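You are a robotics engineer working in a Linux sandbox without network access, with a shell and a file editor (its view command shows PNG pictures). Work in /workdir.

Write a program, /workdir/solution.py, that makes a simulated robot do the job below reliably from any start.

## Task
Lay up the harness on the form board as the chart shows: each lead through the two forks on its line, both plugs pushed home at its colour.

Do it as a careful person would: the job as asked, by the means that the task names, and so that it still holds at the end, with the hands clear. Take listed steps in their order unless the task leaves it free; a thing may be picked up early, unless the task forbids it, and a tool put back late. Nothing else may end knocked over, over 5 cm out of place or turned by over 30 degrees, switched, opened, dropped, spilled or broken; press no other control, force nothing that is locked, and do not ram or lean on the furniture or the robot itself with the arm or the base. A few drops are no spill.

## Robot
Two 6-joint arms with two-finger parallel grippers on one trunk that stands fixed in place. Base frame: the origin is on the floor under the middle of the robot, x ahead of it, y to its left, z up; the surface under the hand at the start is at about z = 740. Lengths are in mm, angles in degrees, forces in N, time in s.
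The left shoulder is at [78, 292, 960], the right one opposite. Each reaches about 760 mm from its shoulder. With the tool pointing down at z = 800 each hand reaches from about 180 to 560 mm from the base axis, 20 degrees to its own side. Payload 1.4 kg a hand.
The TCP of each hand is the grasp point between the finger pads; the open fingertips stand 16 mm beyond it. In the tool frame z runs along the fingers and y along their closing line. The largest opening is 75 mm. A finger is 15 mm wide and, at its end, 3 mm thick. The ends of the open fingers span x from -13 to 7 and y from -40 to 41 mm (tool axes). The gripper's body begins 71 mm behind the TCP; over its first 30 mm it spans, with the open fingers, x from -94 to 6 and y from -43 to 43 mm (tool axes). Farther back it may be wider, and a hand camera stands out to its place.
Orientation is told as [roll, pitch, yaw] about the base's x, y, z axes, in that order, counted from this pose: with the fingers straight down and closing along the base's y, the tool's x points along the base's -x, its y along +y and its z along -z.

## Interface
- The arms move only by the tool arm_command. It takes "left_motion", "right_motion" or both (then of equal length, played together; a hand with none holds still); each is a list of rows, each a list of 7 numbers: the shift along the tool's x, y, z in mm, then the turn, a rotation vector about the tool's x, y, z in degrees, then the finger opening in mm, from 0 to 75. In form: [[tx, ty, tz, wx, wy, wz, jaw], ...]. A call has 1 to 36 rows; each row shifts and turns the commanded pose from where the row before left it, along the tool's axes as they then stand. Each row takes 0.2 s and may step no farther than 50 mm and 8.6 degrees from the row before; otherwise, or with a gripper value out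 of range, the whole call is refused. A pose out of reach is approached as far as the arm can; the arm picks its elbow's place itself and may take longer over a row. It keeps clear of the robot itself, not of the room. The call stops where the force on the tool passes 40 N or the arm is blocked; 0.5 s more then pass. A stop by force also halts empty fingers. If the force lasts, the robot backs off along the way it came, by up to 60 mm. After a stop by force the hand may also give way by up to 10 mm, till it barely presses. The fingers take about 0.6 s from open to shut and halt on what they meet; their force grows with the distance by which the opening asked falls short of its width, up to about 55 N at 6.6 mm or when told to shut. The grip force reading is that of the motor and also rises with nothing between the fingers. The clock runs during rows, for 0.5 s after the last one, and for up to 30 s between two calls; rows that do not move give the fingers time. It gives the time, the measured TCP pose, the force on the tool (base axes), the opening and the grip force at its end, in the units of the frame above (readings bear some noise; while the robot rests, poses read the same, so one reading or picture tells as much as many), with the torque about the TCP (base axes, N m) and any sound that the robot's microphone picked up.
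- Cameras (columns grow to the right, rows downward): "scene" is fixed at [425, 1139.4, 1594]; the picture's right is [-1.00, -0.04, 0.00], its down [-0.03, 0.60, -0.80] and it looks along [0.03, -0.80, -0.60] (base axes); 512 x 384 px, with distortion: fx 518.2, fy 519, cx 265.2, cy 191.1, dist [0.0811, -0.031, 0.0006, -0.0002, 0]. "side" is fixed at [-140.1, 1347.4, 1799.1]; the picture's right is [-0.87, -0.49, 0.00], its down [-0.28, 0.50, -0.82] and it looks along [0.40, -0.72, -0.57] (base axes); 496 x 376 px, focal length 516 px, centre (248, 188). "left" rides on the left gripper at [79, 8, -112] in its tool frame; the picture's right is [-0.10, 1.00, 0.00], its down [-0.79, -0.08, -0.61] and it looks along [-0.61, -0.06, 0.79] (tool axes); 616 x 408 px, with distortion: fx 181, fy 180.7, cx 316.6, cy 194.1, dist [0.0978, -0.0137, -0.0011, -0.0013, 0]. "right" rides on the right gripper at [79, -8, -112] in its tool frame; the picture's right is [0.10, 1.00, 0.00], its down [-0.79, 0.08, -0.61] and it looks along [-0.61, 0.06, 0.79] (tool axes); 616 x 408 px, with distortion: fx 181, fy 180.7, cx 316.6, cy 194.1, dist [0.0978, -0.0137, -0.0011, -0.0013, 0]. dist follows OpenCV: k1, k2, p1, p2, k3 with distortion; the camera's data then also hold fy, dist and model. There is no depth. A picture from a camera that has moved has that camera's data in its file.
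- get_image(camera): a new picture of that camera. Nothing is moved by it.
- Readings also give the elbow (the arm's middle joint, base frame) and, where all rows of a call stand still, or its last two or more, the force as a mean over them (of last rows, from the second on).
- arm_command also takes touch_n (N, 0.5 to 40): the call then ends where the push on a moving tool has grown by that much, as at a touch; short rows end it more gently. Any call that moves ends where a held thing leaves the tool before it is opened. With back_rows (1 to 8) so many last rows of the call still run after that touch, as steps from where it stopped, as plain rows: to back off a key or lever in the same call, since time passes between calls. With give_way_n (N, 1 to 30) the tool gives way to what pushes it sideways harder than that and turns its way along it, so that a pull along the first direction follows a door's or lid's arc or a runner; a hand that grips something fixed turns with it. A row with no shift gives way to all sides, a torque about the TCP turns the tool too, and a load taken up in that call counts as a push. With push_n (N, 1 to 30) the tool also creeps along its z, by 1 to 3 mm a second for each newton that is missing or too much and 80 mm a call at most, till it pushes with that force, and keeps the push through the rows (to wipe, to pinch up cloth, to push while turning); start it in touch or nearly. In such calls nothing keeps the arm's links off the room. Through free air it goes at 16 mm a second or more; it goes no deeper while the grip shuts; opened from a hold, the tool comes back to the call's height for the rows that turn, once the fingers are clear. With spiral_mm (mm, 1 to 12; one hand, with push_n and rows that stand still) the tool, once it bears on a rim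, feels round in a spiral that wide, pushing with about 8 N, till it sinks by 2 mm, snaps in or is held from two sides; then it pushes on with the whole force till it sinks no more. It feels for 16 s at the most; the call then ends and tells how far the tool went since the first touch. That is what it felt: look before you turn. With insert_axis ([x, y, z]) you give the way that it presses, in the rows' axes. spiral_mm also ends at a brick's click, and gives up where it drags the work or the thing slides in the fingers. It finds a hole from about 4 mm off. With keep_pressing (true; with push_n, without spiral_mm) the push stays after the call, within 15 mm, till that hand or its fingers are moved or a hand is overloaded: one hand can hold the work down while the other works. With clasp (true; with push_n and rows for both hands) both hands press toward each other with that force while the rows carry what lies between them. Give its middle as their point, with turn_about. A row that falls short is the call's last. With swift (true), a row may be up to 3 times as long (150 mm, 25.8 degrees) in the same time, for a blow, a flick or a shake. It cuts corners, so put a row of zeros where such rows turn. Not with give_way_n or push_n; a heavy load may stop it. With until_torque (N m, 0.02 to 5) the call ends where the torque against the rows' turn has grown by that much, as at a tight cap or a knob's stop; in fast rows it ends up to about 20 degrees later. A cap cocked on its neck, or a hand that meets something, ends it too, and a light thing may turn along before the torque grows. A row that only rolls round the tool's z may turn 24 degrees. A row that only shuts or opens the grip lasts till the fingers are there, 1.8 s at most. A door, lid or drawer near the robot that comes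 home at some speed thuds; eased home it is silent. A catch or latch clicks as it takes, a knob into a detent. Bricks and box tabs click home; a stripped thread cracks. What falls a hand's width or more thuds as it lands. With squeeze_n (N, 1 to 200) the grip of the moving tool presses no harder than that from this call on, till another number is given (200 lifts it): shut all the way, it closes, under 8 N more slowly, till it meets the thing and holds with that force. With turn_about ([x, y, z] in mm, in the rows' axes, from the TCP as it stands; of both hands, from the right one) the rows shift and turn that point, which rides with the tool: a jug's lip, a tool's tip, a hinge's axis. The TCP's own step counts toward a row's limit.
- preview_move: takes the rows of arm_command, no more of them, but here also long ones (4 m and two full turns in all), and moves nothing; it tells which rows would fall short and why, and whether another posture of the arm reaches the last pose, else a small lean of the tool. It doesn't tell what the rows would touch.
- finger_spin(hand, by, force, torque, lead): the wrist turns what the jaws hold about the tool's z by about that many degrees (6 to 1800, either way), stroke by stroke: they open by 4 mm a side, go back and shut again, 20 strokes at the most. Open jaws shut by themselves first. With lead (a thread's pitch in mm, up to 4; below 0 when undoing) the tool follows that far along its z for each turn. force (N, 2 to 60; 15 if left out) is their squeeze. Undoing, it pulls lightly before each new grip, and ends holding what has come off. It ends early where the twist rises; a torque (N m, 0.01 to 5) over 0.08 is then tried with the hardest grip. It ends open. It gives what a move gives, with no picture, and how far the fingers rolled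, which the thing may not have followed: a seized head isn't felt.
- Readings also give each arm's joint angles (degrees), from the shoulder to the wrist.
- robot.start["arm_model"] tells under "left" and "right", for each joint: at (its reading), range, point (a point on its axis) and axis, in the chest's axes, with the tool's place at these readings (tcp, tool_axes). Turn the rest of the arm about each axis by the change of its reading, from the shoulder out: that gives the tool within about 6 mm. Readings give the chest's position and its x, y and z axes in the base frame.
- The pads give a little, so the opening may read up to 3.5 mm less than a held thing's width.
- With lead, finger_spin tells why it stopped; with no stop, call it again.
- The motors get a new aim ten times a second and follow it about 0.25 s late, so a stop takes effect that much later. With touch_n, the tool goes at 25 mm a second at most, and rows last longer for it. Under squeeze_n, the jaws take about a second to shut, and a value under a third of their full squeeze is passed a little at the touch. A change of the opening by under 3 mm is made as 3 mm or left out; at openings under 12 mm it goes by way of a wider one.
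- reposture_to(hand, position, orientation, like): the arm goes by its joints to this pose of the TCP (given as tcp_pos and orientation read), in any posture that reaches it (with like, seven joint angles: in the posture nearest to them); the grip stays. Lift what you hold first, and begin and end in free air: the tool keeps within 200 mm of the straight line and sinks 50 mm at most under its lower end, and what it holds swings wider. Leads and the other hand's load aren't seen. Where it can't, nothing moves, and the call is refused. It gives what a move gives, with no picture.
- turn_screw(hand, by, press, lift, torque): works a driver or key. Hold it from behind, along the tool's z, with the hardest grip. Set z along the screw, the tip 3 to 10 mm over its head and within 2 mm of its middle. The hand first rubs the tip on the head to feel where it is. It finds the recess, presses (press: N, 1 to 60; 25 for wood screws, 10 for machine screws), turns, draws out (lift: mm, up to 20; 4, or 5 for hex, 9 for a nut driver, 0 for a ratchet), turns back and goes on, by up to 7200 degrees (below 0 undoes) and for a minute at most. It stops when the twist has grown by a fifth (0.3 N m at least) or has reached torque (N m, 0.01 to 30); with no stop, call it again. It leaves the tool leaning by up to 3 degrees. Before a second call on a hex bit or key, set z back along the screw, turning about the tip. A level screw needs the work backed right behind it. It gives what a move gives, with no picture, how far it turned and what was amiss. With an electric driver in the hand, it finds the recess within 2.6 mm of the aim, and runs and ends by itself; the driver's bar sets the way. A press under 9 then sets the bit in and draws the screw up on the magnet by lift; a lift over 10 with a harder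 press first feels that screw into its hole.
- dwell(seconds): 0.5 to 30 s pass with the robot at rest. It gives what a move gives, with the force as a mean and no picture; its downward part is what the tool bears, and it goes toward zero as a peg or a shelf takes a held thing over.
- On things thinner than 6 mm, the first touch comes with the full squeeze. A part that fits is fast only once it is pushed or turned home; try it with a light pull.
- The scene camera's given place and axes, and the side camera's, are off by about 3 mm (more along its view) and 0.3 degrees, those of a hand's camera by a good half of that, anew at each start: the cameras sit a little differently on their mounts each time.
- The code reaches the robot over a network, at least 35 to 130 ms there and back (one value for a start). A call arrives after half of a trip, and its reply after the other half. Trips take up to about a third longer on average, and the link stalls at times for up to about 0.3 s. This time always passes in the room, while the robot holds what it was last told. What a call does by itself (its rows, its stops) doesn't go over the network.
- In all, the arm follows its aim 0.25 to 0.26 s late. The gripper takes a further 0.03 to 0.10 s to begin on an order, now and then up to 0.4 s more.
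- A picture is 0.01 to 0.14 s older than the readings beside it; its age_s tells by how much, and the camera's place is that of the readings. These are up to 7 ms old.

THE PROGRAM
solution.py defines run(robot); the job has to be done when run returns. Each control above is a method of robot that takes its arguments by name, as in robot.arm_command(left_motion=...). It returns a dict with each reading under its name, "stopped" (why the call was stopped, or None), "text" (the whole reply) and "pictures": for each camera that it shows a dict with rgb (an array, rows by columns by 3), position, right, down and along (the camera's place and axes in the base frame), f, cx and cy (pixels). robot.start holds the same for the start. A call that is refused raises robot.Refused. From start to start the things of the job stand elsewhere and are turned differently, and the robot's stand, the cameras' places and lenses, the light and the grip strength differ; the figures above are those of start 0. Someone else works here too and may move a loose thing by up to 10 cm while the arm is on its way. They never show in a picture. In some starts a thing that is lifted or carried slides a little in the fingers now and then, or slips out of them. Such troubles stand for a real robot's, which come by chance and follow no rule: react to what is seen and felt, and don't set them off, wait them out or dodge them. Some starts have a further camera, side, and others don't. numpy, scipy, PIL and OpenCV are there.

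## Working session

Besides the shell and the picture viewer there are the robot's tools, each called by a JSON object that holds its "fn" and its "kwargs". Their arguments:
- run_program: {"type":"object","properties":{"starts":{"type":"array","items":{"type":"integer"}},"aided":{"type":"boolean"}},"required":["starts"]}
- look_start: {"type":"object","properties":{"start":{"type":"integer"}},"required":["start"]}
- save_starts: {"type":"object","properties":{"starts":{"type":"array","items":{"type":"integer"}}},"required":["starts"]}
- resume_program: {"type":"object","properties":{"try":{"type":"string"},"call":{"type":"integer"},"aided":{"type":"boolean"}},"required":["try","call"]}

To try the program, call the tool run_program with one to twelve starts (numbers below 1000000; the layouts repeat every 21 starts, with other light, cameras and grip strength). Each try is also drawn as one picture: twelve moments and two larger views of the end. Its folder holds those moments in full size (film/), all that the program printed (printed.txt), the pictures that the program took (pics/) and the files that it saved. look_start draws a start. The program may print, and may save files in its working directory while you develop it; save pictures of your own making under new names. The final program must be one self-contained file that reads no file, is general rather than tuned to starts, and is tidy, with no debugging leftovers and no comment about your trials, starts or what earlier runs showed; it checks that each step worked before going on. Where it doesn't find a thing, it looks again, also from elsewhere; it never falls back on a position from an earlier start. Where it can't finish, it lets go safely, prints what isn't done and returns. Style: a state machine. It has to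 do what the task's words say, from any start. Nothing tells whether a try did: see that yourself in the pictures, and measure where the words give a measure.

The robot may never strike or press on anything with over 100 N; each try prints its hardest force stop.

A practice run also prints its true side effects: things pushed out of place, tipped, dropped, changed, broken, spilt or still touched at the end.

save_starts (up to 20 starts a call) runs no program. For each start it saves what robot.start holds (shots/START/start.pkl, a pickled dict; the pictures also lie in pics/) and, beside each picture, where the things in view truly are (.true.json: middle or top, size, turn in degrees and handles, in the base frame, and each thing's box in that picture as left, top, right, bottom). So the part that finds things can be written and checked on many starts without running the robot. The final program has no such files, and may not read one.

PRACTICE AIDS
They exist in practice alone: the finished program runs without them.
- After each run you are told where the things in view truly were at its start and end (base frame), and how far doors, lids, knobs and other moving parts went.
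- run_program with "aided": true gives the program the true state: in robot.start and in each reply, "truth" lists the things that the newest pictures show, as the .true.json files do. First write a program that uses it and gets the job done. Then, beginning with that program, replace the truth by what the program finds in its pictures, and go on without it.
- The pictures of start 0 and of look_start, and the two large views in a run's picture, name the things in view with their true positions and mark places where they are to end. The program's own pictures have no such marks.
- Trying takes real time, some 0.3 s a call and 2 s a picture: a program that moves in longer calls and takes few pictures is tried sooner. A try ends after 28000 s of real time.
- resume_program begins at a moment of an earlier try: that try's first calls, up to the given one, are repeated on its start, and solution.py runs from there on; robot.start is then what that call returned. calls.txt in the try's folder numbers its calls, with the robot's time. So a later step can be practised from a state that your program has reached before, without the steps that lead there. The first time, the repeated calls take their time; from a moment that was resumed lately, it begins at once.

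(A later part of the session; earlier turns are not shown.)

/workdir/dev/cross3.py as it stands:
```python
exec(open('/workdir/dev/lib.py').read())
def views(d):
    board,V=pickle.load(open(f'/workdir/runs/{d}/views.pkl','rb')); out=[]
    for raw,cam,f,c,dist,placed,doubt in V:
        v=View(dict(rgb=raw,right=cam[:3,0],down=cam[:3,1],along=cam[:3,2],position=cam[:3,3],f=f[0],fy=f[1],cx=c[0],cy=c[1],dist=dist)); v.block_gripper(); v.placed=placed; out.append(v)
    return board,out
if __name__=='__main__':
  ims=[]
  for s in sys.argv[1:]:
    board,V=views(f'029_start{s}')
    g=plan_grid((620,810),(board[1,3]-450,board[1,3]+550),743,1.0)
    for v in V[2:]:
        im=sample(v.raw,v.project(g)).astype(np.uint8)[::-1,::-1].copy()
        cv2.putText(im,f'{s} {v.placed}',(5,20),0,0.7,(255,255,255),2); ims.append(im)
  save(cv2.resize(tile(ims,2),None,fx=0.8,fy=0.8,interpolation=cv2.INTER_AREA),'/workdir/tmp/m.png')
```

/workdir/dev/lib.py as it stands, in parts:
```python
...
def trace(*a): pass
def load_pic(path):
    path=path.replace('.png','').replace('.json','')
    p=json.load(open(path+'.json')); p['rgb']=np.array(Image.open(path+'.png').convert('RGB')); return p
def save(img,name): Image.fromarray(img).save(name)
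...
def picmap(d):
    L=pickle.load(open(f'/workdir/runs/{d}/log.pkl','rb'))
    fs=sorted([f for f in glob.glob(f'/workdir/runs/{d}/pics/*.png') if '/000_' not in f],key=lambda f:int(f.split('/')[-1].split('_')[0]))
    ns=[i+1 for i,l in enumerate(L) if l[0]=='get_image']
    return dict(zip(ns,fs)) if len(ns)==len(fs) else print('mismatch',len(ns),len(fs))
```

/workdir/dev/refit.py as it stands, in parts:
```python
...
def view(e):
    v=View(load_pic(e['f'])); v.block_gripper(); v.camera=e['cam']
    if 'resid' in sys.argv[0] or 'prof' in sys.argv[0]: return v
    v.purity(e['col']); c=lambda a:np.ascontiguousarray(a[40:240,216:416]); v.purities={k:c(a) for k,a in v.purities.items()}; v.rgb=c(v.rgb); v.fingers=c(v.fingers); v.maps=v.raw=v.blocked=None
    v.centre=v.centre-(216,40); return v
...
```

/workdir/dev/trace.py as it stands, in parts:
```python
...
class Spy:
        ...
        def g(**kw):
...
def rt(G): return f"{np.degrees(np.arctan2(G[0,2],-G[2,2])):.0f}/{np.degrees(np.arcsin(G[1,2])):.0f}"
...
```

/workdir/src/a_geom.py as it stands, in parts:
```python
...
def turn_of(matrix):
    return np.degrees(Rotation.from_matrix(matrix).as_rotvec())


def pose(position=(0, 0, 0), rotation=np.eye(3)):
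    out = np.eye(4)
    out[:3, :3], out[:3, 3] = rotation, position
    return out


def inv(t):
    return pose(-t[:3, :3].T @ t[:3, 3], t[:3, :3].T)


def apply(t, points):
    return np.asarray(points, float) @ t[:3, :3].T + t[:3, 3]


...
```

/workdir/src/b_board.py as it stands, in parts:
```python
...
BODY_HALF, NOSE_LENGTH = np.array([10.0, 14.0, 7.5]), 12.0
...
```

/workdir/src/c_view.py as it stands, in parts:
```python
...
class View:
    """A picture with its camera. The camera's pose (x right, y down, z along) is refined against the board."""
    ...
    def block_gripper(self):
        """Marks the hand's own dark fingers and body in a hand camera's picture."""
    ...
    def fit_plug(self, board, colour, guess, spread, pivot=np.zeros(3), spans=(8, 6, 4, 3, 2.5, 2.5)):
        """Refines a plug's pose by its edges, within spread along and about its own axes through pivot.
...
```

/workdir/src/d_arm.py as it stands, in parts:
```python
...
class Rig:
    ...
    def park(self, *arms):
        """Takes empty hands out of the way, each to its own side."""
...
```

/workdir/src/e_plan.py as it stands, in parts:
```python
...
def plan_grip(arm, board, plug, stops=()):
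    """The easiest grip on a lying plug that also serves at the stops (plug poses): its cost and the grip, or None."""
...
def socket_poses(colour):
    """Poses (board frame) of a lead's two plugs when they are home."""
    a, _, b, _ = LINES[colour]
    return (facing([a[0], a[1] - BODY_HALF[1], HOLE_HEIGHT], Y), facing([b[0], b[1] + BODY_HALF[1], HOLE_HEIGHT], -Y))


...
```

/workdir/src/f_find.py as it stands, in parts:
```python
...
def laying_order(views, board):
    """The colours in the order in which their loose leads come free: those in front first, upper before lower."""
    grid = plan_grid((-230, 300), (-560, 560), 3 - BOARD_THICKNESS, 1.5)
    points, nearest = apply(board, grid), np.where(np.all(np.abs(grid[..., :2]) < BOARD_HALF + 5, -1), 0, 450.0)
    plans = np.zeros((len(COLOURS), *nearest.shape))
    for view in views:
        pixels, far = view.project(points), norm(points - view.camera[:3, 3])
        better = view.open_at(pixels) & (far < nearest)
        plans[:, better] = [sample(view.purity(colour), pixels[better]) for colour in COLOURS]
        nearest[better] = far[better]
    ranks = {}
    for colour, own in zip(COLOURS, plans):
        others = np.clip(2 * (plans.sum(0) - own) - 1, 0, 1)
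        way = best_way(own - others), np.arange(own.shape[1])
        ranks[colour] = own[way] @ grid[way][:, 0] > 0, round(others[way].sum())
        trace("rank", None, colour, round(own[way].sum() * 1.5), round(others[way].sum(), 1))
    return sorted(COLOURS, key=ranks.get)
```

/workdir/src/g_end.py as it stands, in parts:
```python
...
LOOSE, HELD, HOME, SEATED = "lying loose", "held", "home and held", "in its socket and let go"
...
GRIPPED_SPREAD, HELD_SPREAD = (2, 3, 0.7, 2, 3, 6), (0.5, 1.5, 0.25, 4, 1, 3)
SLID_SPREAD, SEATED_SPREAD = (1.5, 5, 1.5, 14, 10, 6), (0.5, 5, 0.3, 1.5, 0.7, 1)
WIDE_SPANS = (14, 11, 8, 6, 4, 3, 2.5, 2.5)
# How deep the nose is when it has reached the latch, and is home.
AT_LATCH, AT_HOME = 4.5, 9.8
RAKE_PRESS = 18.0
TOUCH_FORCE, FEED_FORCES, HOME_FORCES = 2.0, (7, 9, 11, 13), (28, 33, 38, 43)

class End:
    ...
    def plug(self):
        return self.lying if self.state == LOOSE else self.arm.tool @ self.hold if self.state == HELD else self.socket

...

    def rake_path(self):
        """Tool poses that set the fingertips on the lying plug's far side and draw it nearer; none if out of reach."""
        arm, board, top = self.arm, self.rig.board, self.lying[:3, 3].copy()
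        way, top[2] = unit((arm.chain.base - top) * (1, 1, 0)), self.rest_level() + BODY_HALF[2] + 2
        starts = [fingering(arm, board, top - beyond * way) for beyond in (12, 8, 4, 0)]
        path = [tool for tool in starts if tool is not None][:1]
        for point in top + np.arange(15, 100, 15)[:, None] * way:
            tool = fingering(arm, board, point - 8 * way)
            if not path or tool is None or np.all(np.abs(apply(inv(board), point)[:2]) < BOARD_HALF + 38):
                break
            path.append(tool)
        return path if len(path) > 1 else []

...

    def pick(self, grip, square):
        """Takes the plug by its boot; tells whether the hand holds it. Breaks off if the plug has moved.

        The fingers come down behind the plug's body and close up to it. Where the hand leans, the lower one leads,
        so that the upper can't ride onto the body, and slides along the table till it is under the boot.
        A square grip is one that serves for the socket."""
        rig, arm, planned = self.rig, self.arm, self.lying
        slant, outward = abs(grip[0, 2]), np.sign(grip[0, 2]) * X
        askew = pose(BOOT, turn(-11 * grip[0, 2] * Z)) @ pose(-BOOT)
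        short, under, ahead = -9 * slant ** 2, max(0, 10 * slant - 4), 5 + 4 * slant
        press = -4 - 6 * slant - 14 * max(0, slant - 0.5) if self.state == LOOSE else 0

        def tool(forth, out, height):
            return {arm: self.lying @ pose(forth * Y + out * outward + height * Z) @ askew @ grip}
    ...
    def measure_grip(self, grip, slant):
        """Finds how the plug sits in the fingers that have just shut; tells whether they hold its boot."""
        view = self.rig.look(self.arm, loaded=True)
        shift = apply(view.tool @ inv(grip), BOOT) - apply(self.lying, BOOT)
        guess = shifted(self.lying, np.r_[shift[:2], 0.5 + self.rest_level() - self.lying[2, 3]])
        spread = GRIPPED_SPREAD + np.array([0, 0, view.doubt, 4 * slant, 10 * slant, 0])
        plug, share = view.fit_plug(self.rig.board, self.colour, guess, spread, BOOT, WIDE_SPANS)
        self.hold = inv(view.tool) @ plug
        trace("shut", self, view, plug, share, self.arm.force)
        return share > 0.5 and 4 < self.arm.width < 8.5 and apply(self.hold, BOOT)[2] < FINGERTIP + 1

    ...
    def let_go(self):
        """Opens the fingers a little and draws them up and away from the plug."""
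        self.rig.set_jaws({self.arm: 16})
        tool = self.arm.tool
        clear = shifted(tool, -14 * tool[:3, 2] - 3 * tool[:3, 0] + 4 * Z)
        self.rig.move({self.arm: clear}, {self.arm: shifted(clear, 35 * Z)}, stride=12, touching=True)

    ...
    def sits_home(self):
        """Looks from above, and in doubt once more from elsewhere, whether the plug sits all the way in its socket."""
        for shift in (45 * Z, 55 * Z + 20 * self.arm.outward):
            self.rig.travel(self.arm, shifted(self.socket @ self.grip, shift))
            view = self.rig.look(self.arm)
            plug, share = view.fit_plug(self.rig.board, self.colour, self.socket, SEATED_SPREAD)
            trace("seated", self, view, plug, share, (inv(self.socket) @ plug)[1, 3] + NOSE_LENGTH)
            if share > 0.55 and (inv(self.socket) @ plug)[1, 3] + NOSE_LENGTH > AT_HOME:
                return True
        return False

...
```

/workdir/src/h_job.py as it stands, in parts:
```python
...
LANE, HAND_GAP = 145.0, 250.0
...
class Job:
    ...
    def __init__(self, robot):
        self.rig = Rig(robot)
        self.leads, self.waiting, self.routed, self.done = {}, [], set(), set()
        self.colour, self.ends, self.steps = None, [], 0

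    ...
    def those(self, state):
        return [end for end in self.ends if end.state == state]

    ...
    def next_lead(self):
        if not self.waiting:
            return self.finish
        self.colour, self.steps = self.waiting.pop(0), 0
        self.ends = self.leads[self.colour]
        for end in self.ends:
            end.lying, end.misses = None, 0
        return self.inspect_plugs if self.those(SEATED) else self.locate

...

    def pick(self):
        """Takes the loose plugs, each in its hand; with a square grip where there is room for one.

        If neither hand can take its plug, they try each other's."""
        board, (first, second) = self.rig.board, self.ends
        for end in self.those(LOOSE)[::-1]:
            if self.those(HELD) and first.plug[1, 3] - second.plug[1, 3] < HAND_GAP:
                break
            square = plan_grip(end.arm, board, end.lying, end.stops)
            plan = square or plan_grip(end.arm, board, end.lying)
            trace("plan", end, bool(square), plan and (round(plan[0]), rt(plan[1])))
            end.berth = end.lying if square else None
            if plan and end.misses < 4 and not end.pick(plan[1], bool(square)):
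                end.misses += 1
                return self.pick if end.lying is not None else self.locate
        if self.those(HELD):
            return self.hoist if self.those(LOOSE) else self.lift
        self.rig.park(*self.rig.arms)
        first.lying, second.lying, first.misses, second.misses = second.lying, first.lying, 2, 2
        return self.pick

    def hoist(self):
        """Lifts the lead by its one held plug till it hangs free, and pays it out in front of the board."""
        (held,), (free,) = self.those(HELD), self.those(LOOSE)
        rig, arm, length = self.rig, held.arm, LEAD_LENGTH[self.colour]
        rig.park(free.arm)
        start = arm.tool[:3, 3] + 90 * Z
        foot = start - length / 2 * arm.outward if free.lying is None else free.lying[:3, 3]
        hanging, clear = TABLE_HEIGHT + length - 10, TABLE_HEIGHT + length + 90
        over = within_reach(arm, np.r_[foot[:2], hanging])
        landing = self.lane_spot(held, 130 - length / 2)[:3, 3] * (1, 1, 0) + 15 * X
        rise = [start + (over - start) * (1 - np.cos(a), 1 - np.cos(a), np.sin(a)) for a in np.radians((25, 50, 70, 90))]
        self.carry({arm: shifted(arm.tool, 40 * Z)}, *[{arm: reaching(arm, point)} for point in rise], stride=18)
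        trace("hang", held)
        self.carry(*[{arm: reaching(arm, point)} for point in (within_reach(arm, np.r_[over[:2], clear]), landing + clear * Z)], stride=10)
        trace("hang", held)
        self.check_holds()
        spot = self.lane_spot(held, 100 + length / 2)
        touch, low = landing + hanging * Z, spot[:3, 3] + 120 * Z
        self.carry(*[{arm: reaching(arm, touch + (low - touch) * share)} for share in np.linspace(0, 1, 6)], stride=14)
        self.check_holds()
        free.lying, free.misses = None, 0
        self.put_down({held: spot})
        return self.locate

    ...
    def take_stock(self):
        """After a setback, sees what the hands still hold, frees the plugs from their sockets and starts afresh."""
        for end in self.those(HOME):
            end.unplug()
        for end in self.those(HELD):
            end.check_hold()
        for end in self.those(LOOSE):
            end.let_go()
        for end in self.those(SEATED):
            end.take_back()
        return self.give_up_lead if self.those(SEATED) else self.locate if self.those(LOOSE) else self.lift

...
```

```bash
cd /workdir; grep -v '~\|moving' runs/036_start19/trace.txt | awk '$1>=118 && $1<=140 || /# 1[12]/ || /seated rB/' | cut -c1-220 | head -30; cat runs/036_start19/printed.txt | tail -5
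cat > dev/seat.py <<'E'
exec(open('/workdir/dev/lib.py').read())
rows=[]
for d in sorted(glob.glob('/workdir/runs/036_*')+glob.glob('/workdir/runs/030_*')+glob.glob('/workdir/runs/027_*')):
    try: E=pickle.load(open(d+'/ev.pkl','rb'))
    except Exception: continue
    pm=picmap(d.split('/')[-1])
    if not pm: continue
    for n,tag,col,idx,cam,tool,p,s,t,board in E:
        if tag!='seated' or not t: continue
        v=View(load_pic(pm[n])); v.block_gripper(); v.camera=cam
        S=board@socket_poses(col)[idx]; TS=pose([530,50*round(board[1,3]/50),752])@socket_poses(col)[idx]
        td=apply(inv(TS),t['centre'])[1]-2+12; ty=(t['yaw']-(0,180)[idx]+180)%360-180
        out=[]
        for sp in ((0.5,5,0.3,1.5,0.7,1),(0.7,5,0.3,1.5,0.7,4)):
            q,sh=v.fit_plug(board,col,S,sp,BODY_HALF[1]*Y); R=inv(S)@q
            out+=[R[1,3]+12,turn_of(R[:3,:3])[2],sh]
        rows.append((td,ty,*out)); 
        if td<11.2 or abs(ty)>2 or out[3]<11 or abs(out[4])>2.5 or out[5]<.6: print(d[14:],n,col,idx,np.round(rows[-1],1))
r=np.array(rows); g=r[r[:,0]>11.2]; print(len(g),g.mean(0),g.std(0))
E
python3 dev/seat.py
```

```text
118 nose rB (111, 117) 0.91  err [ 0.2  0.2 -0.4] y1 p-4 TRUE [-0.7  5.7  0.1] p5 [-1.4  5.4 -2.2] 5.7 [  2.7 -38.4  -2.6] [ 4.8  0.1 10.2] 6.3
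   # 119 stopped in row 7 (right hand): the arm was blocked; the commanded pose is now the measured one [] None
120 push rB 28 - [-1.3  1.6  0.8]
121 nose rB (114, 120) 0.87  err [ 0.  -0.8  1.3] y1 p1 TRUE [-0.7  6.7  0.1] p5 [-0.9  7.4  1.7] 7.2 [  2.6 -36.2  -2.7] [ 5.3  0.2 10.3] 6.1
   # 122 stopped in row 8 (right hand): the arm was blocked; the commanded pose is now the measured one [] snap
123 push rB 33 snap [-1.3  0.  -0.3]
124 nose rB (117, 123) 0.92  err [ 0.1 -0.8  0.4] y2 p-1 TRUE [-0.2 10.7  0.7] p4 [-1.1 11.5  0.7] 11.5 [ -1.1 -32.4  -1.7] [ 5.9  0.3 10.3] 6.1
124 STATE  release red
128 STATE  inspect_plugs red
131 seated rA (197, 207) 1.00  err [0.4 0.1 0. ] y0 p-1 12.3
134 seated rB (137, 155) 0.85  err [-0.4 -1.  -0.2] y-5 p-0 10.8
134 STATE  inspect_forks red
137 survey rA (243, 278) 0.00  err [-0.  -0.2  0. ] y0 p-1
139 survey rA (156, 176) 0.00  err [-0.  -0.2  0. ] y0 p-1
451 seated rB (152, 180) 0.85  err [ 0.4 -0.6 -0.1] y-3 p-0 10.4
 rA 0 rB -2 gA 0 gB -0 bA 0 bB -0 yA 0 yB -0
calls 467 time 622 states 61
real 1408
027_start1 386 blue 1 [10.8  1.  11.   0.5  0.9 11.   1.4  1. ]
027_start1 567 yellow 0 [12.2  2.  12.8  1.5  1.  12.7  2.5  1. ]
027_start18 385 yellow 0 [12.2  1.  11.9  1.2  1.  11.6  2.6  0.9]
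030_start11 98 red 0 [11.2  1.  12.3  0.8  1.  12.3  1.3  1. ]
030_start11 600 red 0 [11.2  1.  12.3  0.6  1.  12.2  0.9  1. ]
030_start11 602 red 1 [11.8 -2.  11.8 -0.9  0.3 10.2 -3.4  0.3]
030_start11 604 red 1 [11.8 -2.  10.3 -1.4  0.3 13.5 -4.4  0.5]
030_start3 281 yellow 0 [11.2  0.  11.7  0.2  0.9 11.6  0.2  0.9]
030_start3 425 yellow 0 [11.2  0.  11.6  0.3  0.9 11.6  0.6  0.9]
030_start5 283 yellow 0 [11.2 -1.  12.   0.   0.  12.   0.   0. ]
030_start5 285 yellow 0 [11.2 -1.  11.3  0.3  0.9 11.2  1.1  0.9]
030_start5 441 yellow 0 [11.2  0.  11.2  1.   1.  11.2  1.7  0.9]
030_start7 407 yellow 0 [11.2 -2.  12.1 -0.9  1.  12.1 -1.6  1. ]
030_start7 411 yellow 1 [9.8 3.  9.7 1.8 1.  9.6 3.4 1. ]
030_start7 414 yellow 1 [ 9.8  3.  10.1  1.9  1.  10.   3.6  1. ]
030_start7 580 yellow 0 [11.2 -2.  12.2 -0.9  1.  12.2 -1.6  1. ]
030_start7 583 yellow 1 [9.8 3.  9.9 2.2 0.9 9.9 3.7 0.9]
036_start13 94 red 0 [11.2  1.  12.3  0.9  1.  12.3  1.4  1. ]
036_start13 428 red 0 [11.2  1.  12.4  1.   1.  12.5  1.7  1. ]
036_start15 87 red 0 [11.2  1.  12.1  0.2  1.  12.1  0.1  1. ]
036_start15 172 green 0 [11.2 -3.  11.5 -1.6  1.  11.5 -2.7  1. ]
036_start15 415 yellow 0 [11.2 -1.  12.2 -0.6  1.  12.3 -1.2  1. ]
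036_start15 429 red 0 [11.2  1.  12.2  0.3  1.  12.2  0.2  1. ]
036_start15 433 green 0 [11.2 -2.  11.5 -1.7  1.  11.4 -2.9  1. ]
036_start15 441 yellow 0 [11.2 -1.  12.  -0.9  1.  12.  -1.7  1. ]
036_start16 430 yellow 0 [11.2  0.  11.2  0.6  0.9 11.1  1.1  0.9]
036_start16 456 yellow 0 [11.2  0.  11.3  0.3  0.9 11.3  0.5  0.9]
036_start19 134 red 1 [ 9.8  7.  10.6  3.4  0.9 10.9  6.5  0.9]
036_start19 451 red 1 [ 9.8  5.  10.3  2.6  1.  10.6  5.1  1. ]
036_start4 180 green 0 [11.2  1.  12.4  0.5  1.  12.4  0.7  1. ]
036_start4 456 green 0 [11.2  1.  12.5  0.4  1.  12.5  0.7  1. ]
036_start7 127 red 1 [11.8  3.  11.7  1.1  0.9 12.1  3.7  1. ]
036_start7 360 yellow 1 [10.8  2.  11.6  1.3  1.  11.6  2.6  1. ]
036_start7 563 yellow 1 [10.8  2.  11.5  1.1  0.8 11.5  1.8  0.8]
036_start8 115 red 1 [11.8  1.  11.  -0.2  0.9 10.9 -0.5  0.9]
036_start8 606 yellow 0 [11.2 -1.  11.7 -0.4  1.  11.8 -0.7  1. ]
207 [11.99  0.16 12.16  0.1   0.95 12.17  0.22  0.96] [0.2  0.59 0.44 0.38 0.09 0.44 0.86 0.08]
```

```bash
cd /workdir; cat dev/mosaic.py; ls runs | tr '\n' ' '; ls shots/11/pics; cat runs/035_start11/printed.txt runs/035_start14/printed.txt 2>/dev/null | cut -c1-220
```

```text
__name__='x'
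exec(open('/workdir/dev/cross3.py').read())
ims=[]
for d in sys.argv[1:]:
    board,V=views(d)
    g=plan_grid((100,300),(-450,520),-9,1.0); P=apply(board,g); near=np.full(g.shape[:2],450.); im=np.zeros(g.shape,np.uint8)
    for v in V:
        px=v.project(P); far=norm(P-v.camera[:3,3]); b=v.open_at(px)&(far<near); im[b]=sample(v.raw,px[b]); near[b]=far[b]
    im=im[::-1,::-1].copy(); cv2.putText(im,d,(5,20),0,0.7,(255,255,255),2); ims.append(im)
save(cv2.resize(tile(ims,2),None,fx=0.9,fy=0.9,interpolation=cv2.INTER_AREA),'/workdir/tmp/m.png')
002_start1 003_start0 004_start0 005_start0 006_start0 007_start0 008_start0 009_start0 010_start0 011_start0 012_start0 013_start0 014_start0 015_start0 015_start1 015_start2 015_start3 016_start0 016_start14 016_start3 016_start9 017_start0 017_start3 017_start9 018_start0 018_start1 018_start10 018_start12 018_start14 018_start15 018_start3 018_start9 019_start0 020_start0 020_start1 020_start10 020_start13 020_start3 020_start6 021_start1 021_start13 021_start17 021_start3 022_start1 022_start13 022_start17 022_start3 022_start6 023_start1 023_start13 023_start17 023_start6 024_start1 024_start13 024_start17 024_start6 025_start1 025_start13 025_start17 025_start6 026_start0 026_start10 026_start12 026_start2 026_start9 027_start1 027_start18 027_start3 027_start5 028_start0 029_start0 029_start1 029_start10 029_start11 029_start2 029_start3 029_start4 029_start5 029_start6 029_start7 029_start8 029_start9 030_start11 030_start3 030_start5 030_start7 031_start1 031_start11 031_start12 031_start13 031_start14 031_start15 031_start16 031_start17 031_start18 031_start19 032_start11 033_start14 034_start11 034_start14 035_start11 035_start14 036_start13 036_start15 036_start16 036_start17 036_start19 036_start4 036_start6 036_start7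 036_start8 037_start13 037_start17 037_start3 037_start4 037_start6 037_start7 037_start8 038_start10 038_start13 038_start16 038_start17 038_start2 038_start6 038_start7 039_start10 039_start13 039_start16 039_start17 039_start2 039_start6 039_start7 040_start10 040_start13 040_start16 040_start17 040_start2 040_start6 040_start7 041_start10 041_start13 041_start17 041_start2 041_start4 041_start6 041_start7 000_left.json
000_left.png
000_left.true.json
000_right.json
000_right.png
000_right.true.json
000_scene.json
000_scene.png
000_scene.true.json
000_side.json
000_side.png
000_side.true.json
corner [740.9 132.6 743. ] f [-0.2  1.  -0. ] w 5.3
25 held [([854.0, -58.0, 830.0], -78.0, 0)] [[785.0, 245.0, 748.0], [729.0, -361.0, 747.0]]
27 15 True F[-0.1 -0.5  0. ] w5.3 [([857.0, -47.0, 830.0], -79.0, 0)] [[783.0, 254.0, 749.0], [730.0, -346.0, 747.0]]
29 30 True F[ 2.4 -2.2 -0.8] w5.0 [([858.0, -39.0, 830.0], -80.0, 0)] [[779.0, 266.0, 749.0], [730.0, -334.0, 747.0]]
31 50 True F[-0.1 -0.9 -0.2] w5.0 [([860.0, -23.0, 830.0], -82.0, 0)] [[775.0, 289.0, 749.0], [729.0, -311.0, 747.0]]
33 80 True F[ 1.8 -0.3 -1. ] w5.0 [([860.0, 2.0, 830.0], -84.0, 0)] [[769.0, 323.0, 750.0], [728.0, -278.0, 747.0]]
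real 100
corner [ 768.9 -110.3  743. ] f [-0.3 -1.   0. ] w 6.3
54 held [([895.0, 72.0, 830.0], -106.0, 0)] [[788.0, 337.0, 747.0], [780.0, -253.0, 748.0]]
56 15 True F[-0.3  0.7  0.5] w6.1 [([898.0, 54.0, 830.0], -103.0, 0)] [[788.0, 320.0, 747.0], [782.0, -264.0, 750.0]]
58 30 True F[ 2.6  1.8 -1. ] w6.1 [([897.0, 49.0, 830.0], -103.0, 0)] [[787.0, 315.0, 747.0], [779.0, -269.0, 750.0]]
60 50 True F[ 3.2  1.7 -0.9] w6.1 [([895.0, 31.0, 830.0], -101.0, 0)] [[784.0, 291.0, 747.0], [772.0, -292.0, 750.0]]
62 80 True F[ 2.6  0.3 -0.7] w6.3 [([889.0, 3.0, 830.0], -100.0, 0)] [[780.0, 256.0, 747.0], [761.0, -326.0, 750.0]]
real 150
```

```bash
cd /workdir; python3 dev/mosaic.py 031_start11 031_start14 031_start1 031_start17; for r in 032_start11 033_start14 034_start11 034_start14; do echo $r; cut -c1-200 runs/$r/printed.txt; done; ls runs/034_start11/pics | tail -20
```

```text
032_start11
033_start14
034_start11
real 21
Traceback (most recent call last):
  File "solution.py", line 1689, in run
    job,rig,chart,near,far,f=prepare(robot)
                             ~~~~~~~^^^^^^^
  File "solution.py", line 1673, in prepare
    chart=things(robot,'chart')[0]
          ~~~~~~~~~~~~~~~~~~~~~^^^
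IndexError: list index out of range
034_start14
real 25
Traceback (most recent call last):
  File "solution.py", line 1689, in run
    job,rig,chart,near,far,f=prepare(robot)
                             ~~~~~~~^^^^^^^
  File "solution.py", line 1673, in prepare
    chart=things(robot,'chart')[0]
          ~~~~~~~~~~~~~~~~~~~~~^^^
IndexError: list index out of range
000_left.json
000_left.png
000_right.json
000_right.png
000_scene.json
000_scene.png
000_side.json
000_side.png
004_left.json
004_left.png
005_right.json
005_right.png
008_left.json
008_left.png
009_right.json
009_right.png
011_scene.json
011_scene.pngcut: runs/032_start11/printed.txt: No such file or directory
cut: runs/033_start14/printed.txt: No such file or directory
```

View /workdir/tmp/m.png

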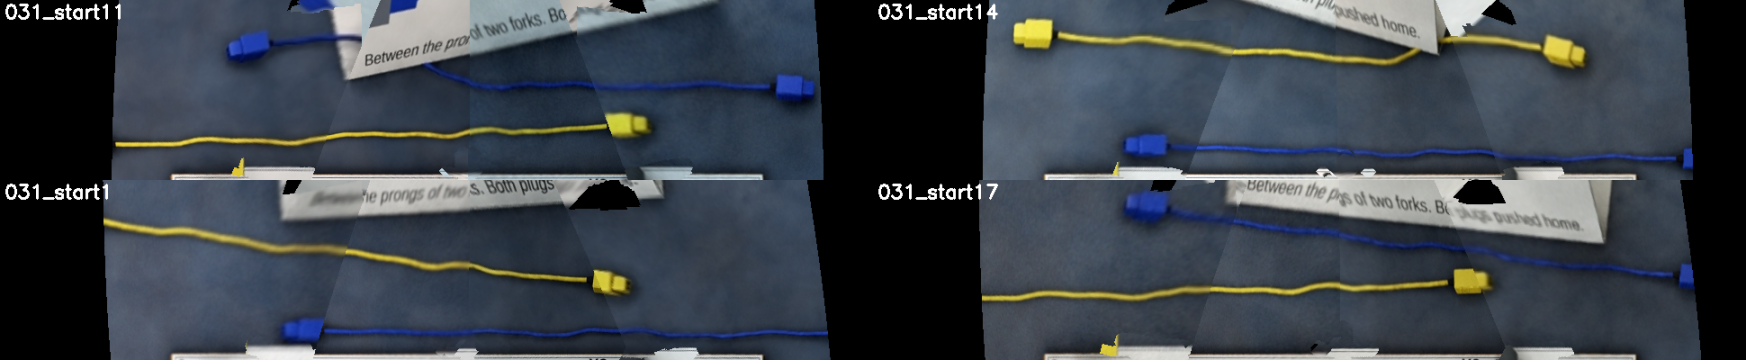

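View /workdir/shots/11/pics/000_scene.png

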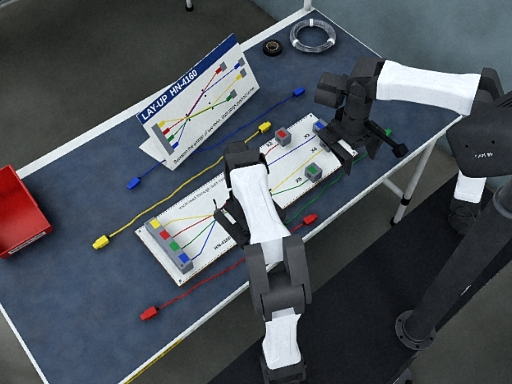

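```bash
cd /workdir; cp -r src tmp/src_before_ctx; python3 - <<'E'
import re
p='src/g_end.py'; s=open(p).read()
a=s.index("    def rake_path(self):"); b=s.index("    def pick(self, grip, square):")
open('dev/rake_old.txt','w').write(s[a:b])
s=s[:a]+'''    def plan(self):
        """The cost of the best grip on the lying plug, that grip, and whether it is square: fit for the socket too."""
        for stops in (self.stops, ()):
            plan = plan_grip(self.arm, self.rig.board, self.lying, stops)
            if plan:
                return *plan, bool(stops)
        return np.inf, None, False

'''+s[b:]
s=s.replace("RAKE_PRESS = 18.0\n","")
s=s.replace('''so that the upper can't ride onto the body, and slides along the table till it is under the boot.
        A square grip is one that serves for the socket."""''','''so that the upper can't ride onto the body, and slides along the table till it is under the boot."""''')
s=s.replace("SLID_SPREAD, SEATED_SPREAD = (1.5, 5, 1.5, 14, 10, 6), (0.5, 5, 0.3, 1.5, 0.7, 1)","SLID_SPREAD, SEATED_SPREAD = (1.5, 5, 1.5, 14, 10, 6), (0.7, 5, 0.3, 1.5, 0.7, 4)")
s=s.replace('''# How deep the nose is when it has reached the latch, and is home.
AT_LATCH, AT_HOME = 4.5, 9.8''','''# How deep the nose is when it has reached the latch, and the widest gap that shows beside a plug that is home.
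AT_LATCH, HOME_GAP = 4.5, 1.7''')
s=s.replace('''            plug, share = view.fit_plug(self.rig.board, self.colour, self.socket, SEATED_SPREAD)
            trace("seated", self, view, plug, share, (inv(self.socket) @ plug)[1, 3] + NOSE_LENGTH)
            if share > 0.55 and (inv(self.socket) @ plug)[1, 3] + NOSE_LENGTH > AT_HOME:
''','''            plug, share = view.fit_plug(self.rig.board, self.colour, self.socket, SEATED_SPREAD, BODY_HALF[1] * Y)
            gap = -apply(inv(self.mouth) @ plug, BODY_HALF * [(-1, 1, 0), (1, 1, 0)])[:, 1].min()
            trace("seated", self, view, plug, share, gap)
            if share > 0.55 and gap < HOME_GAP:
''')
open(p,'w').write(s)

p='src/h_job.py'; s=open(p).read()
a=s.index('    def pick(self):'); b=s.index('    def hoist(self):')
s=s[:a]+'''    def pick(self):
        """Takes the loose plugs, the easier first, each in its hand.

        If neither hand can take its plug, they try each other's."""
        first, second = self.ends
        plans = {end: end.plan() for end in self.those(LOOSE)}
        for end in sorted(plans, key=lambda end: plans[end][0]):
            _, grip, square = plans[end]
            if self.those(HELD) and first.plug[1, 3] - second.plug[1, 3] < HAND_GAP:
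                break
            trace("plan", end, square, grip is not None and rt(grip))
            end.berth = end.lying if square else None
            if grip is not None and end.misses < (2 if self.those(HELD) and not square else 4) and not end.pick(grip, square):
                end.misses += 1
                return self.pick if end.lying is not None else self.locate
        if self.those(HELD):
            return self.hoist if self.those(LOOSE) else self.lift
        if self.swapped:
            return self.give_up_lead
        self.rig.park(*self.rig.arms)
        first.lying, second.lying, first.misses, second.misses, self.swapped = second.lying, first.lying, 1, 1, True
        return self.pick

'''+s[b:]
s=s.replace("self.colour, self.ends, self.steps = None, [], 0","self.colour, self.ends, self.steps, self.swapped = None, [], 0, False")
s=s.replace("self.colour, self.steps = self.waiting.pop(0), 0","self.colour, self.steps, self.swapped = self.waiting.pop(0), 0, False")
s=s.replace('''        for end in self.those(LOOSE):
            end.let_go()
        for end in self.those(SEATED):''','''        for end in self.those(LOOSE):
            end.let_go()
            end.lying, end.misses = None, 0
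        for end in self.those(SEATED):''')
open(p,'w').write(s)
E
grep -v '~\|moving' runs/036_start8/trace.txt | awk '/STATE  locate yellow/{f=1} f' | head -60 | cut -c1-200
```

```text
324 STATE  locate yellow
328 found yA [793.1 314.7 747.5] -10.0
328 found yB [ 699.9 -272.5  747.5] 170.0
328 STATE  pick yellow
328 plan yB False (54, '-35/0')
331 sight yB (129, 152) 0.93  err [ 0.3 -0.4  1.3] y-0 p1 0.2
333 sight yB (55, 67) 0.90  err [ 0.3 -0.4  2.1] y-1 p1 0.2
336 low yB [ 0.1  0.3 -1.7]
340 shut yB (39, 48) 0.95 boot [ 6.5  0.6 12. ] [-31.9   3.    0.5] w 5.7 err [-0.4 -1.   1.5] y-1 p2 [-1.8 -0.3  0. ]
340 plan yA False (91, '55/0')
342 sight yA (21, 22) 0.95  err [-0.2  1.2  3.8] y-1 p-0 2.2
344 sight yA (19, 19) 1.00  err [-1.3 -0.9  3.8] y0 p1 2.3
347 low yA [ 0.3 -1.6 -0.7]
351 shut yA (0, 0) 0.55 boot [3.2 9.4 9.2] [74.7 -0.8  5.4] w 0.0 err [-11.3  14.4  13.1] y2 p1 [-0.6  0.2  0.3]
353 STATE  pick yellow
353 plan yA False (91, '55/0')
355 sight yA (20, 20) 0.38  err [0.8 4.7 3.6] y158 p0 2.3
355 STATE  locate yellow
358 found yA [823.2 301.8 747.5] -10.0
358 STATE  pick yellow
358 plan yA False None
358 STATE  hoist yellow
   # 360 stopped in row 15 (right hand): the held thing left the tool; the commanded pose is now the measured one [] thud
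361 STATE  take_stock yellow
362 hold yB (227, 282) 0.00 boot [ 6.5  0.6 12. ] [-31.9   3.    0.5] w 0.0 err [-12.6  63.6 218.4] y4 p2
366 STATE  locate yellow
370 found yB [811.2 264.8 747.5] -20.0
370 STATE  pick yellow
370 plan yB False None
370 plan yA False None
373 STATE  pick yellow
373 plan yB False None
373 plan yA False (105, '60/0')
375 sight yA (18, 21) 0.95  err [-0.1  1.9  3.6] y0 p0 2.3
377 sight yA (0, 4) 0.97  err [-0.7 -1.1  2.7] y1 p1 2.3
379 STATE  pick yellow
379 plan yB False None
379 plan yA False (114, '65/0')
381 sight yA (0, 0) 0.97  err [-0.9  1.4  4.6] y1 p0 2.4
383 STATE  pick yellow
383 plan yB False None
383 plan yA False (114, '65/0')
385 STATE  pick yellow
385 plan yB False None
385 plan yA False None
387 STATE  pick yellow
387 plan yB False None
387 plan yA False (114, '65/0')
389 sight yA (20, 20) 0.97  err [-1.   2.   4.4] y0 p0 2.3
391 sight yA (0, 0) 0.97  err [-0.8  2.8  3.8] y1 p0 2.4
393 STATE  pick yellow
393 plan yB False None
393 plan yA False (114, '65/0')
395 sight yA (0, 0) 0.95  err [-0.4  2.8  4.3] y1 p0 2.4
397 STATE  pick yellow
397 plan yB False None
397 plan yA False (114, '65/0')
399 STATE  pick yellow
399 plan yB False None
399 plan yA False None
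```

```bash
cd /workdir; for d in runs/036_* runs/030_* runs/041_*; do echo $d $(grep ' rank ' $d/trace.txt | awk '{printf "%s %s %s | ", $3,$4,$5}'); done; cat dev/cross3.py | head -30
```

```text
runs/036_start13 red 453 0.0 | green 471 0.0 | blue 660 0.0 | yellow 526 0.0 |
runs/036_start15 red 438 0.0 | green 464 0.0 | blue 577 0.0 | yellow 589 0.0 |
runs/036_start16 red 531 0.0 | green 454 0.0 | blue 659 0.0 | yellow 580 0.0 |
runs/036_start17 red 534 0.0 | green 475 0.0 | blue 632 0.0 | yellow 565 0.0 |
runs/036_start19 red 426 0.0 | green 498 0.0 | blue 465 3.4 | yellow 638 0.0 |
runs/036_start4 red 438 0.0 | green 452 0.0 | blue 644 3.2 | yellow 627 0.0 |
runs/036_start6 red 535 0.0 | green 464 0.0 | blue 659 0.0 | yellow 529 0.0 |
runs/036_start7 red 408 0.0 | green 444 0.0 | blue 626 2.5 | yellow 568 0.0 |
runs/036_start8 red 535 0.0 | green 510 0.0 | blue 533 0.0 | yellow 633 0.0 |
runs/030_start11 red 469 0.0 | green 435 0.0 | blue 575 0.0 | yellow 596 0.0 |
runs/030_start3 red 486 0.0 | green 463 0.0 | blue 644 2.0 | yellow 594 0.0 |
runs/030_start5 red 482 0.0 | green 463 0.0 | blue 642 1.9 | yellow 513 0.0 |
runs/030_start7 red 405 0.0 | green 447 0.0 | blue 624 2.4 | yellow 566 0.0 |
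runs/041_start10 red 475 0.0 | green 473 0.0 | blue 660 0.0 | yellow 564 0.0 |
runs/041_start13 red 452 0.0 | green 470 0.0 | blue 660 0.0 | yellow 525 0.0 |
runs/041_start17 red 533 0.0 | green 473 0.0 | blue 633 0.0 | yellow 562 0.0 |
runs/041_start2 red 526 0.0 | green 472 0.0 | blue 653 0.0 | yellow 506 2.1 |
runs/041_start4 red 439 0.0 | green 450 0.0 | blue 645 2.5 | yellow 624 0.0 |
runs/041_start6 red 536 0.0 | green 463 0.0 | blue 660 0.0 | yellow 543 0.1 |
runs/041_start7 red 407 0.0 | green 445 0.0 | blue 628 2.5 | yellow 566 0.0 |
exec(open('/workdir/dev/lib.py').read())
def views(d):
    board,V=pickle.load(open(f'/workdir/runs/{d}/views.pkl','rb')); out=[]
    for raw,cam,f,c,dist,placed,doubt in V:
        v=View(dict(rgb=raw,right=cam[:3,0],down=cam[:3,1],along=cam[:3,2],position=cam[:3,3],f=f[0],fy=f[1],cx=c[0],cy=c[1],dist=dist)); v.block_gripper(); v.placed=placed; out.append(v)
    return board,out
if __name__=='__main__':
  ims=[]
  for s in sys.argv[1:]:
    board,V=views(f'029_start{s}')
    g=plan_grid((620,810),(board[1,3]-450,board[1,3]+550),743,1.0)
    for v in V[2:]:
        im=sample(v.raw,v.project(g)).astype(np.uint8)[::-1,::-1].copy()
        cv2.putText(im,f'{s} {v.placed}',(5,20),0,0.7,(255,255,255),2); ims.append(im)
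  save(cv2.resize(tile(ims,2),None,fx=0.8,fy=0.8,interpolation=cv2.INTER_AREA),'/workdir/tmp/m.png')
```

```bash
cd /workdir; python3 - <<'E'
p='src/f_find.py'; s=open(p).read()
s=s.replace('''        ranks[colour] = own[way] @ grid[way][:, 0] > 0, round(others[way].sum())
''','''        depth = own[way] @ grid[way][:, 0] / (own[way].sum() + 1)
        ranks[colour] = depth > 0, round(others[way].sum()), depth
''')
open(p,'w').write(s)
p='src/g_end.py'; s=open(p).read()
s=s.replace('''        return share > 0.5 and 4 < self.arm.width < 8.5 and''','''        return share > 0.5 and (4 if self.misses else 5.5) < self.arm.width < 8.5 and''')
open(p,'w').write(s)
E
python3 - <<'E'
import json,glob
for f in glob.glob('/workdir/shots/11/pics/*.true.json'):
    for t in json.load(open(f))['things']:
        if 'plug' not in t['name'] : print(f[-20:],t)
import pickle
L=pickle.load(open('/workdir/runs/035_start11/log.pkl','rb'))
print([t for l in L if l[2].get('truth') for t in l[2]['truth'] if 'chart' in t['name']][0])
E
ls runs/035_start11/pics | grep png | tail -6; ls runs/035_start14/pics | grep png | tail -6
python3 - <<'E'
from PIL import Image
import glob
a=sorted(glob.glob('/workdir/runs/035_start11/pics/*.png'))[-6:-4]; b=sorted(glob.glob('/workdir/runs/035_start14/pics/*.png'))[-6:-4]
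ims=[Image.open(f).convert('RGB').resize((924,612)) for f in a+b]
m=Image.new('RGB',(1848,1224))
for i,im in enumerate(ims): m.paste(im,(924*(i%2),612*(i//2)))
m.save('/workdir/tmp/m.png')
E
```

```text
s/000_side.true.json {'name': 'red lead', 'centre': [384.0, 182.0, 743.0], 'corners': [[412.0, 403.0, 747.0], [412.0, 403.0, 747.0], [355.0, -40.0, 747.0], [355.0, -40.0, 747.0]], 'top_z': 747.0, 'box': [270, 155, 318, 286]}
s/000_side.true.json {'name': 'blue lead', 'centre': [750.0, -56.0, 743.0], 'corners': [[777.0, 222.0, 747.0], [777.0, 222.0, 747.0], [731.0, -339.0, 747.0], [731.0, -339.0, 747.0]], 'top_z': 748.0, 'box': [137, 123, 160, 271]}
s/000_side.true.json {'name': 'yellow lead', 'centre': [678.0, 117.0, 743.0], 'corners': [[688.0, -158.0, 747.0], [668.0, 392.0, 747.0], [668.0, 392.0, 747.0], [688.0, -158.0, 747.0]], 'top_z': 747.0, 'box': [161, 157, 221, 318]}
s/000_side.true.json {'name': 'green lead', 'centre': [403.0, -213.0, 743.0], 'corners': [[421.0, -426.0, 747.0], [385.0, -1.0, 747.0], [385.0, -1.0, 747.0], [421.0, -426.0, 747.0]], 'top_z': 747.0, 'box': [215, 86, 266, 166]}
/000_scene.true.json {'name': 'red lead', 'centre': [384.0, 182.0, 743.0], 'corners': [[412.0, 403.0, 747.0], [412.0, 403.0, 747.0], [355.0, -40.0, 747.0], [355.0, -40.0, 747.0]], 'top_z': 747.0, 'box': [159, 224, 303, 309]}
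/000_scene.true.json {'name': 'blue lead', 'centre': [750.0, -56.0, 743.0], 'corners': [[777.0, 222.0, 747.0], [777.0, 222.0, 747.0], [731.0, -339.0, 747.0], [731.0, -339.0, 747.0]], 'top_z': 748.0, 'box': [140, 95, 292, 178]}
/000_scene.true.json {'name': 'yellow lead', 'centre': [678.0, 117.0, 743.0], 'corners': [[688.0, -158.0, 747.0], [668.0, 392.0, 747.0], [668.0, 392.0, 747.0], [688.0, -158.0, 747.0]], 'top_z': 747.0, 'box': [109, 131, 259, 237]}
/000_scene.true.json {'name': 'green lead', 'centre': [403.0, -213.0, 743.0], 'corners': [[421.0, -426.0, 747.0], [385.0, -1.0, 747.0], [385.0, -1.0, 747.0], [421.0, -426.0, 747.0]], 'top_z': 747.0, 'box': [286, 153, 368, 224]}
/000_right.true.json {'name': 'red lead', 'centre': [384.0, 182.0, 743.0], 'corners': [[412.0, 403.0, 747.0], [412.0, 403.0, 747.0], [355.0, -40.0, 747.0], [355.0, -40.0, 747.0]], 'top_z': 747.0, 'box': [364, 135, 566, 171]}
/000_right.true.json {'name': 'blue lead', 'centre': [750.0, -56.0, 743.0], 'corners': [[777.0, 222.0, 747.0], [777.0, 222.0, 747.0], [731.0, -339.0, 747.0], [731.0, -339.0, 747.0]], 'top_z': 748.0, 'box': [284, 251, 358, 254]}
/000_right.true.json {'name': 'yellow lead', 'centre': [678.0, 117.0, 743.0], 'corners': [[688.0, -158.0, 747.0], [668.0, 392.0, 747.0], [668.0, 392.0, 747.0], [688.0, -158.0, 747.0]], 'top_z': 747.0, 'box': [306, 238, 487, 248]}
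/000_right.true.json {'name': 'green lead', 'centre': [403.0, -213.0, 743.0], 'corners': [[421.0, -426.0, 747.0], [385.0, -1.0, 747.0], [385.0, -1.0, 747.0], [421.0, -426.0, 747.0]], 'top_z': 747.0, 'box': [180, 153, 378, 168]}
s/000_left.true.json {'name': 'red lead', 'centre': [384.0, 182.0, 743.0], 'corners': [[412.0, 403.0, 747.0], [412.0, 403.0, 747.0], [355.0, -40.0, 747.0], [355.0, -40.0, 747.0]], 'top_z': 747.0, 'box': [228, 150, 453, 160]}
s/000_left.true.json {'name': 'blue lead', 'centre': [750.0, -56.0, 743.0], 'corners': [[777.0, 222.0, 747.0], [777.0, 222.0, 747.0], [731.0, -339.0, 747.0], [731.0, -339.0, 747.0]], 'top_z': 748.0, 'box': [271, 259, 304, 265]}
s/000_left.true.json {'name': 'yellow lead', 'centre': [678.0, 117.0, 743.0], 'corners': [[688.0, -158.0, 747.0], [668.0, 392.0, 747.0], [668.0, 392.0, 747.0], [688.0, -158.0, 747.0]], 'top_z': 747.0, 'box': [271, 243, 375, 251]}
s/000_left.true.json {'name': 'green lead', 'centre': [403.0, -213.0, 743.0], 'corners': [[421.0, -426.0, 747.0], [385.0, -1.0, 747.0], [385.0, -1.0, 747.0], [421.0, -426.0, 747.0]], 'top_z': 747.0, 'box': [69, 161, 251, 194]}
{'name': 'lay-up chart', 'centre': [854.0, -58.0, 830.0], 'size': [420.0, 143.0, 179.0], 'yaw': -78.0, 'tilt': 0, 'foot_top_z': [740.0, 919.0]}
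026_left.png
029_right.png
031_right.png
033_right.png
036_right.png
038_right.png
059_right.png
062_left.png
064_left.png
067_left.png
069_left.png
071_left.png
```

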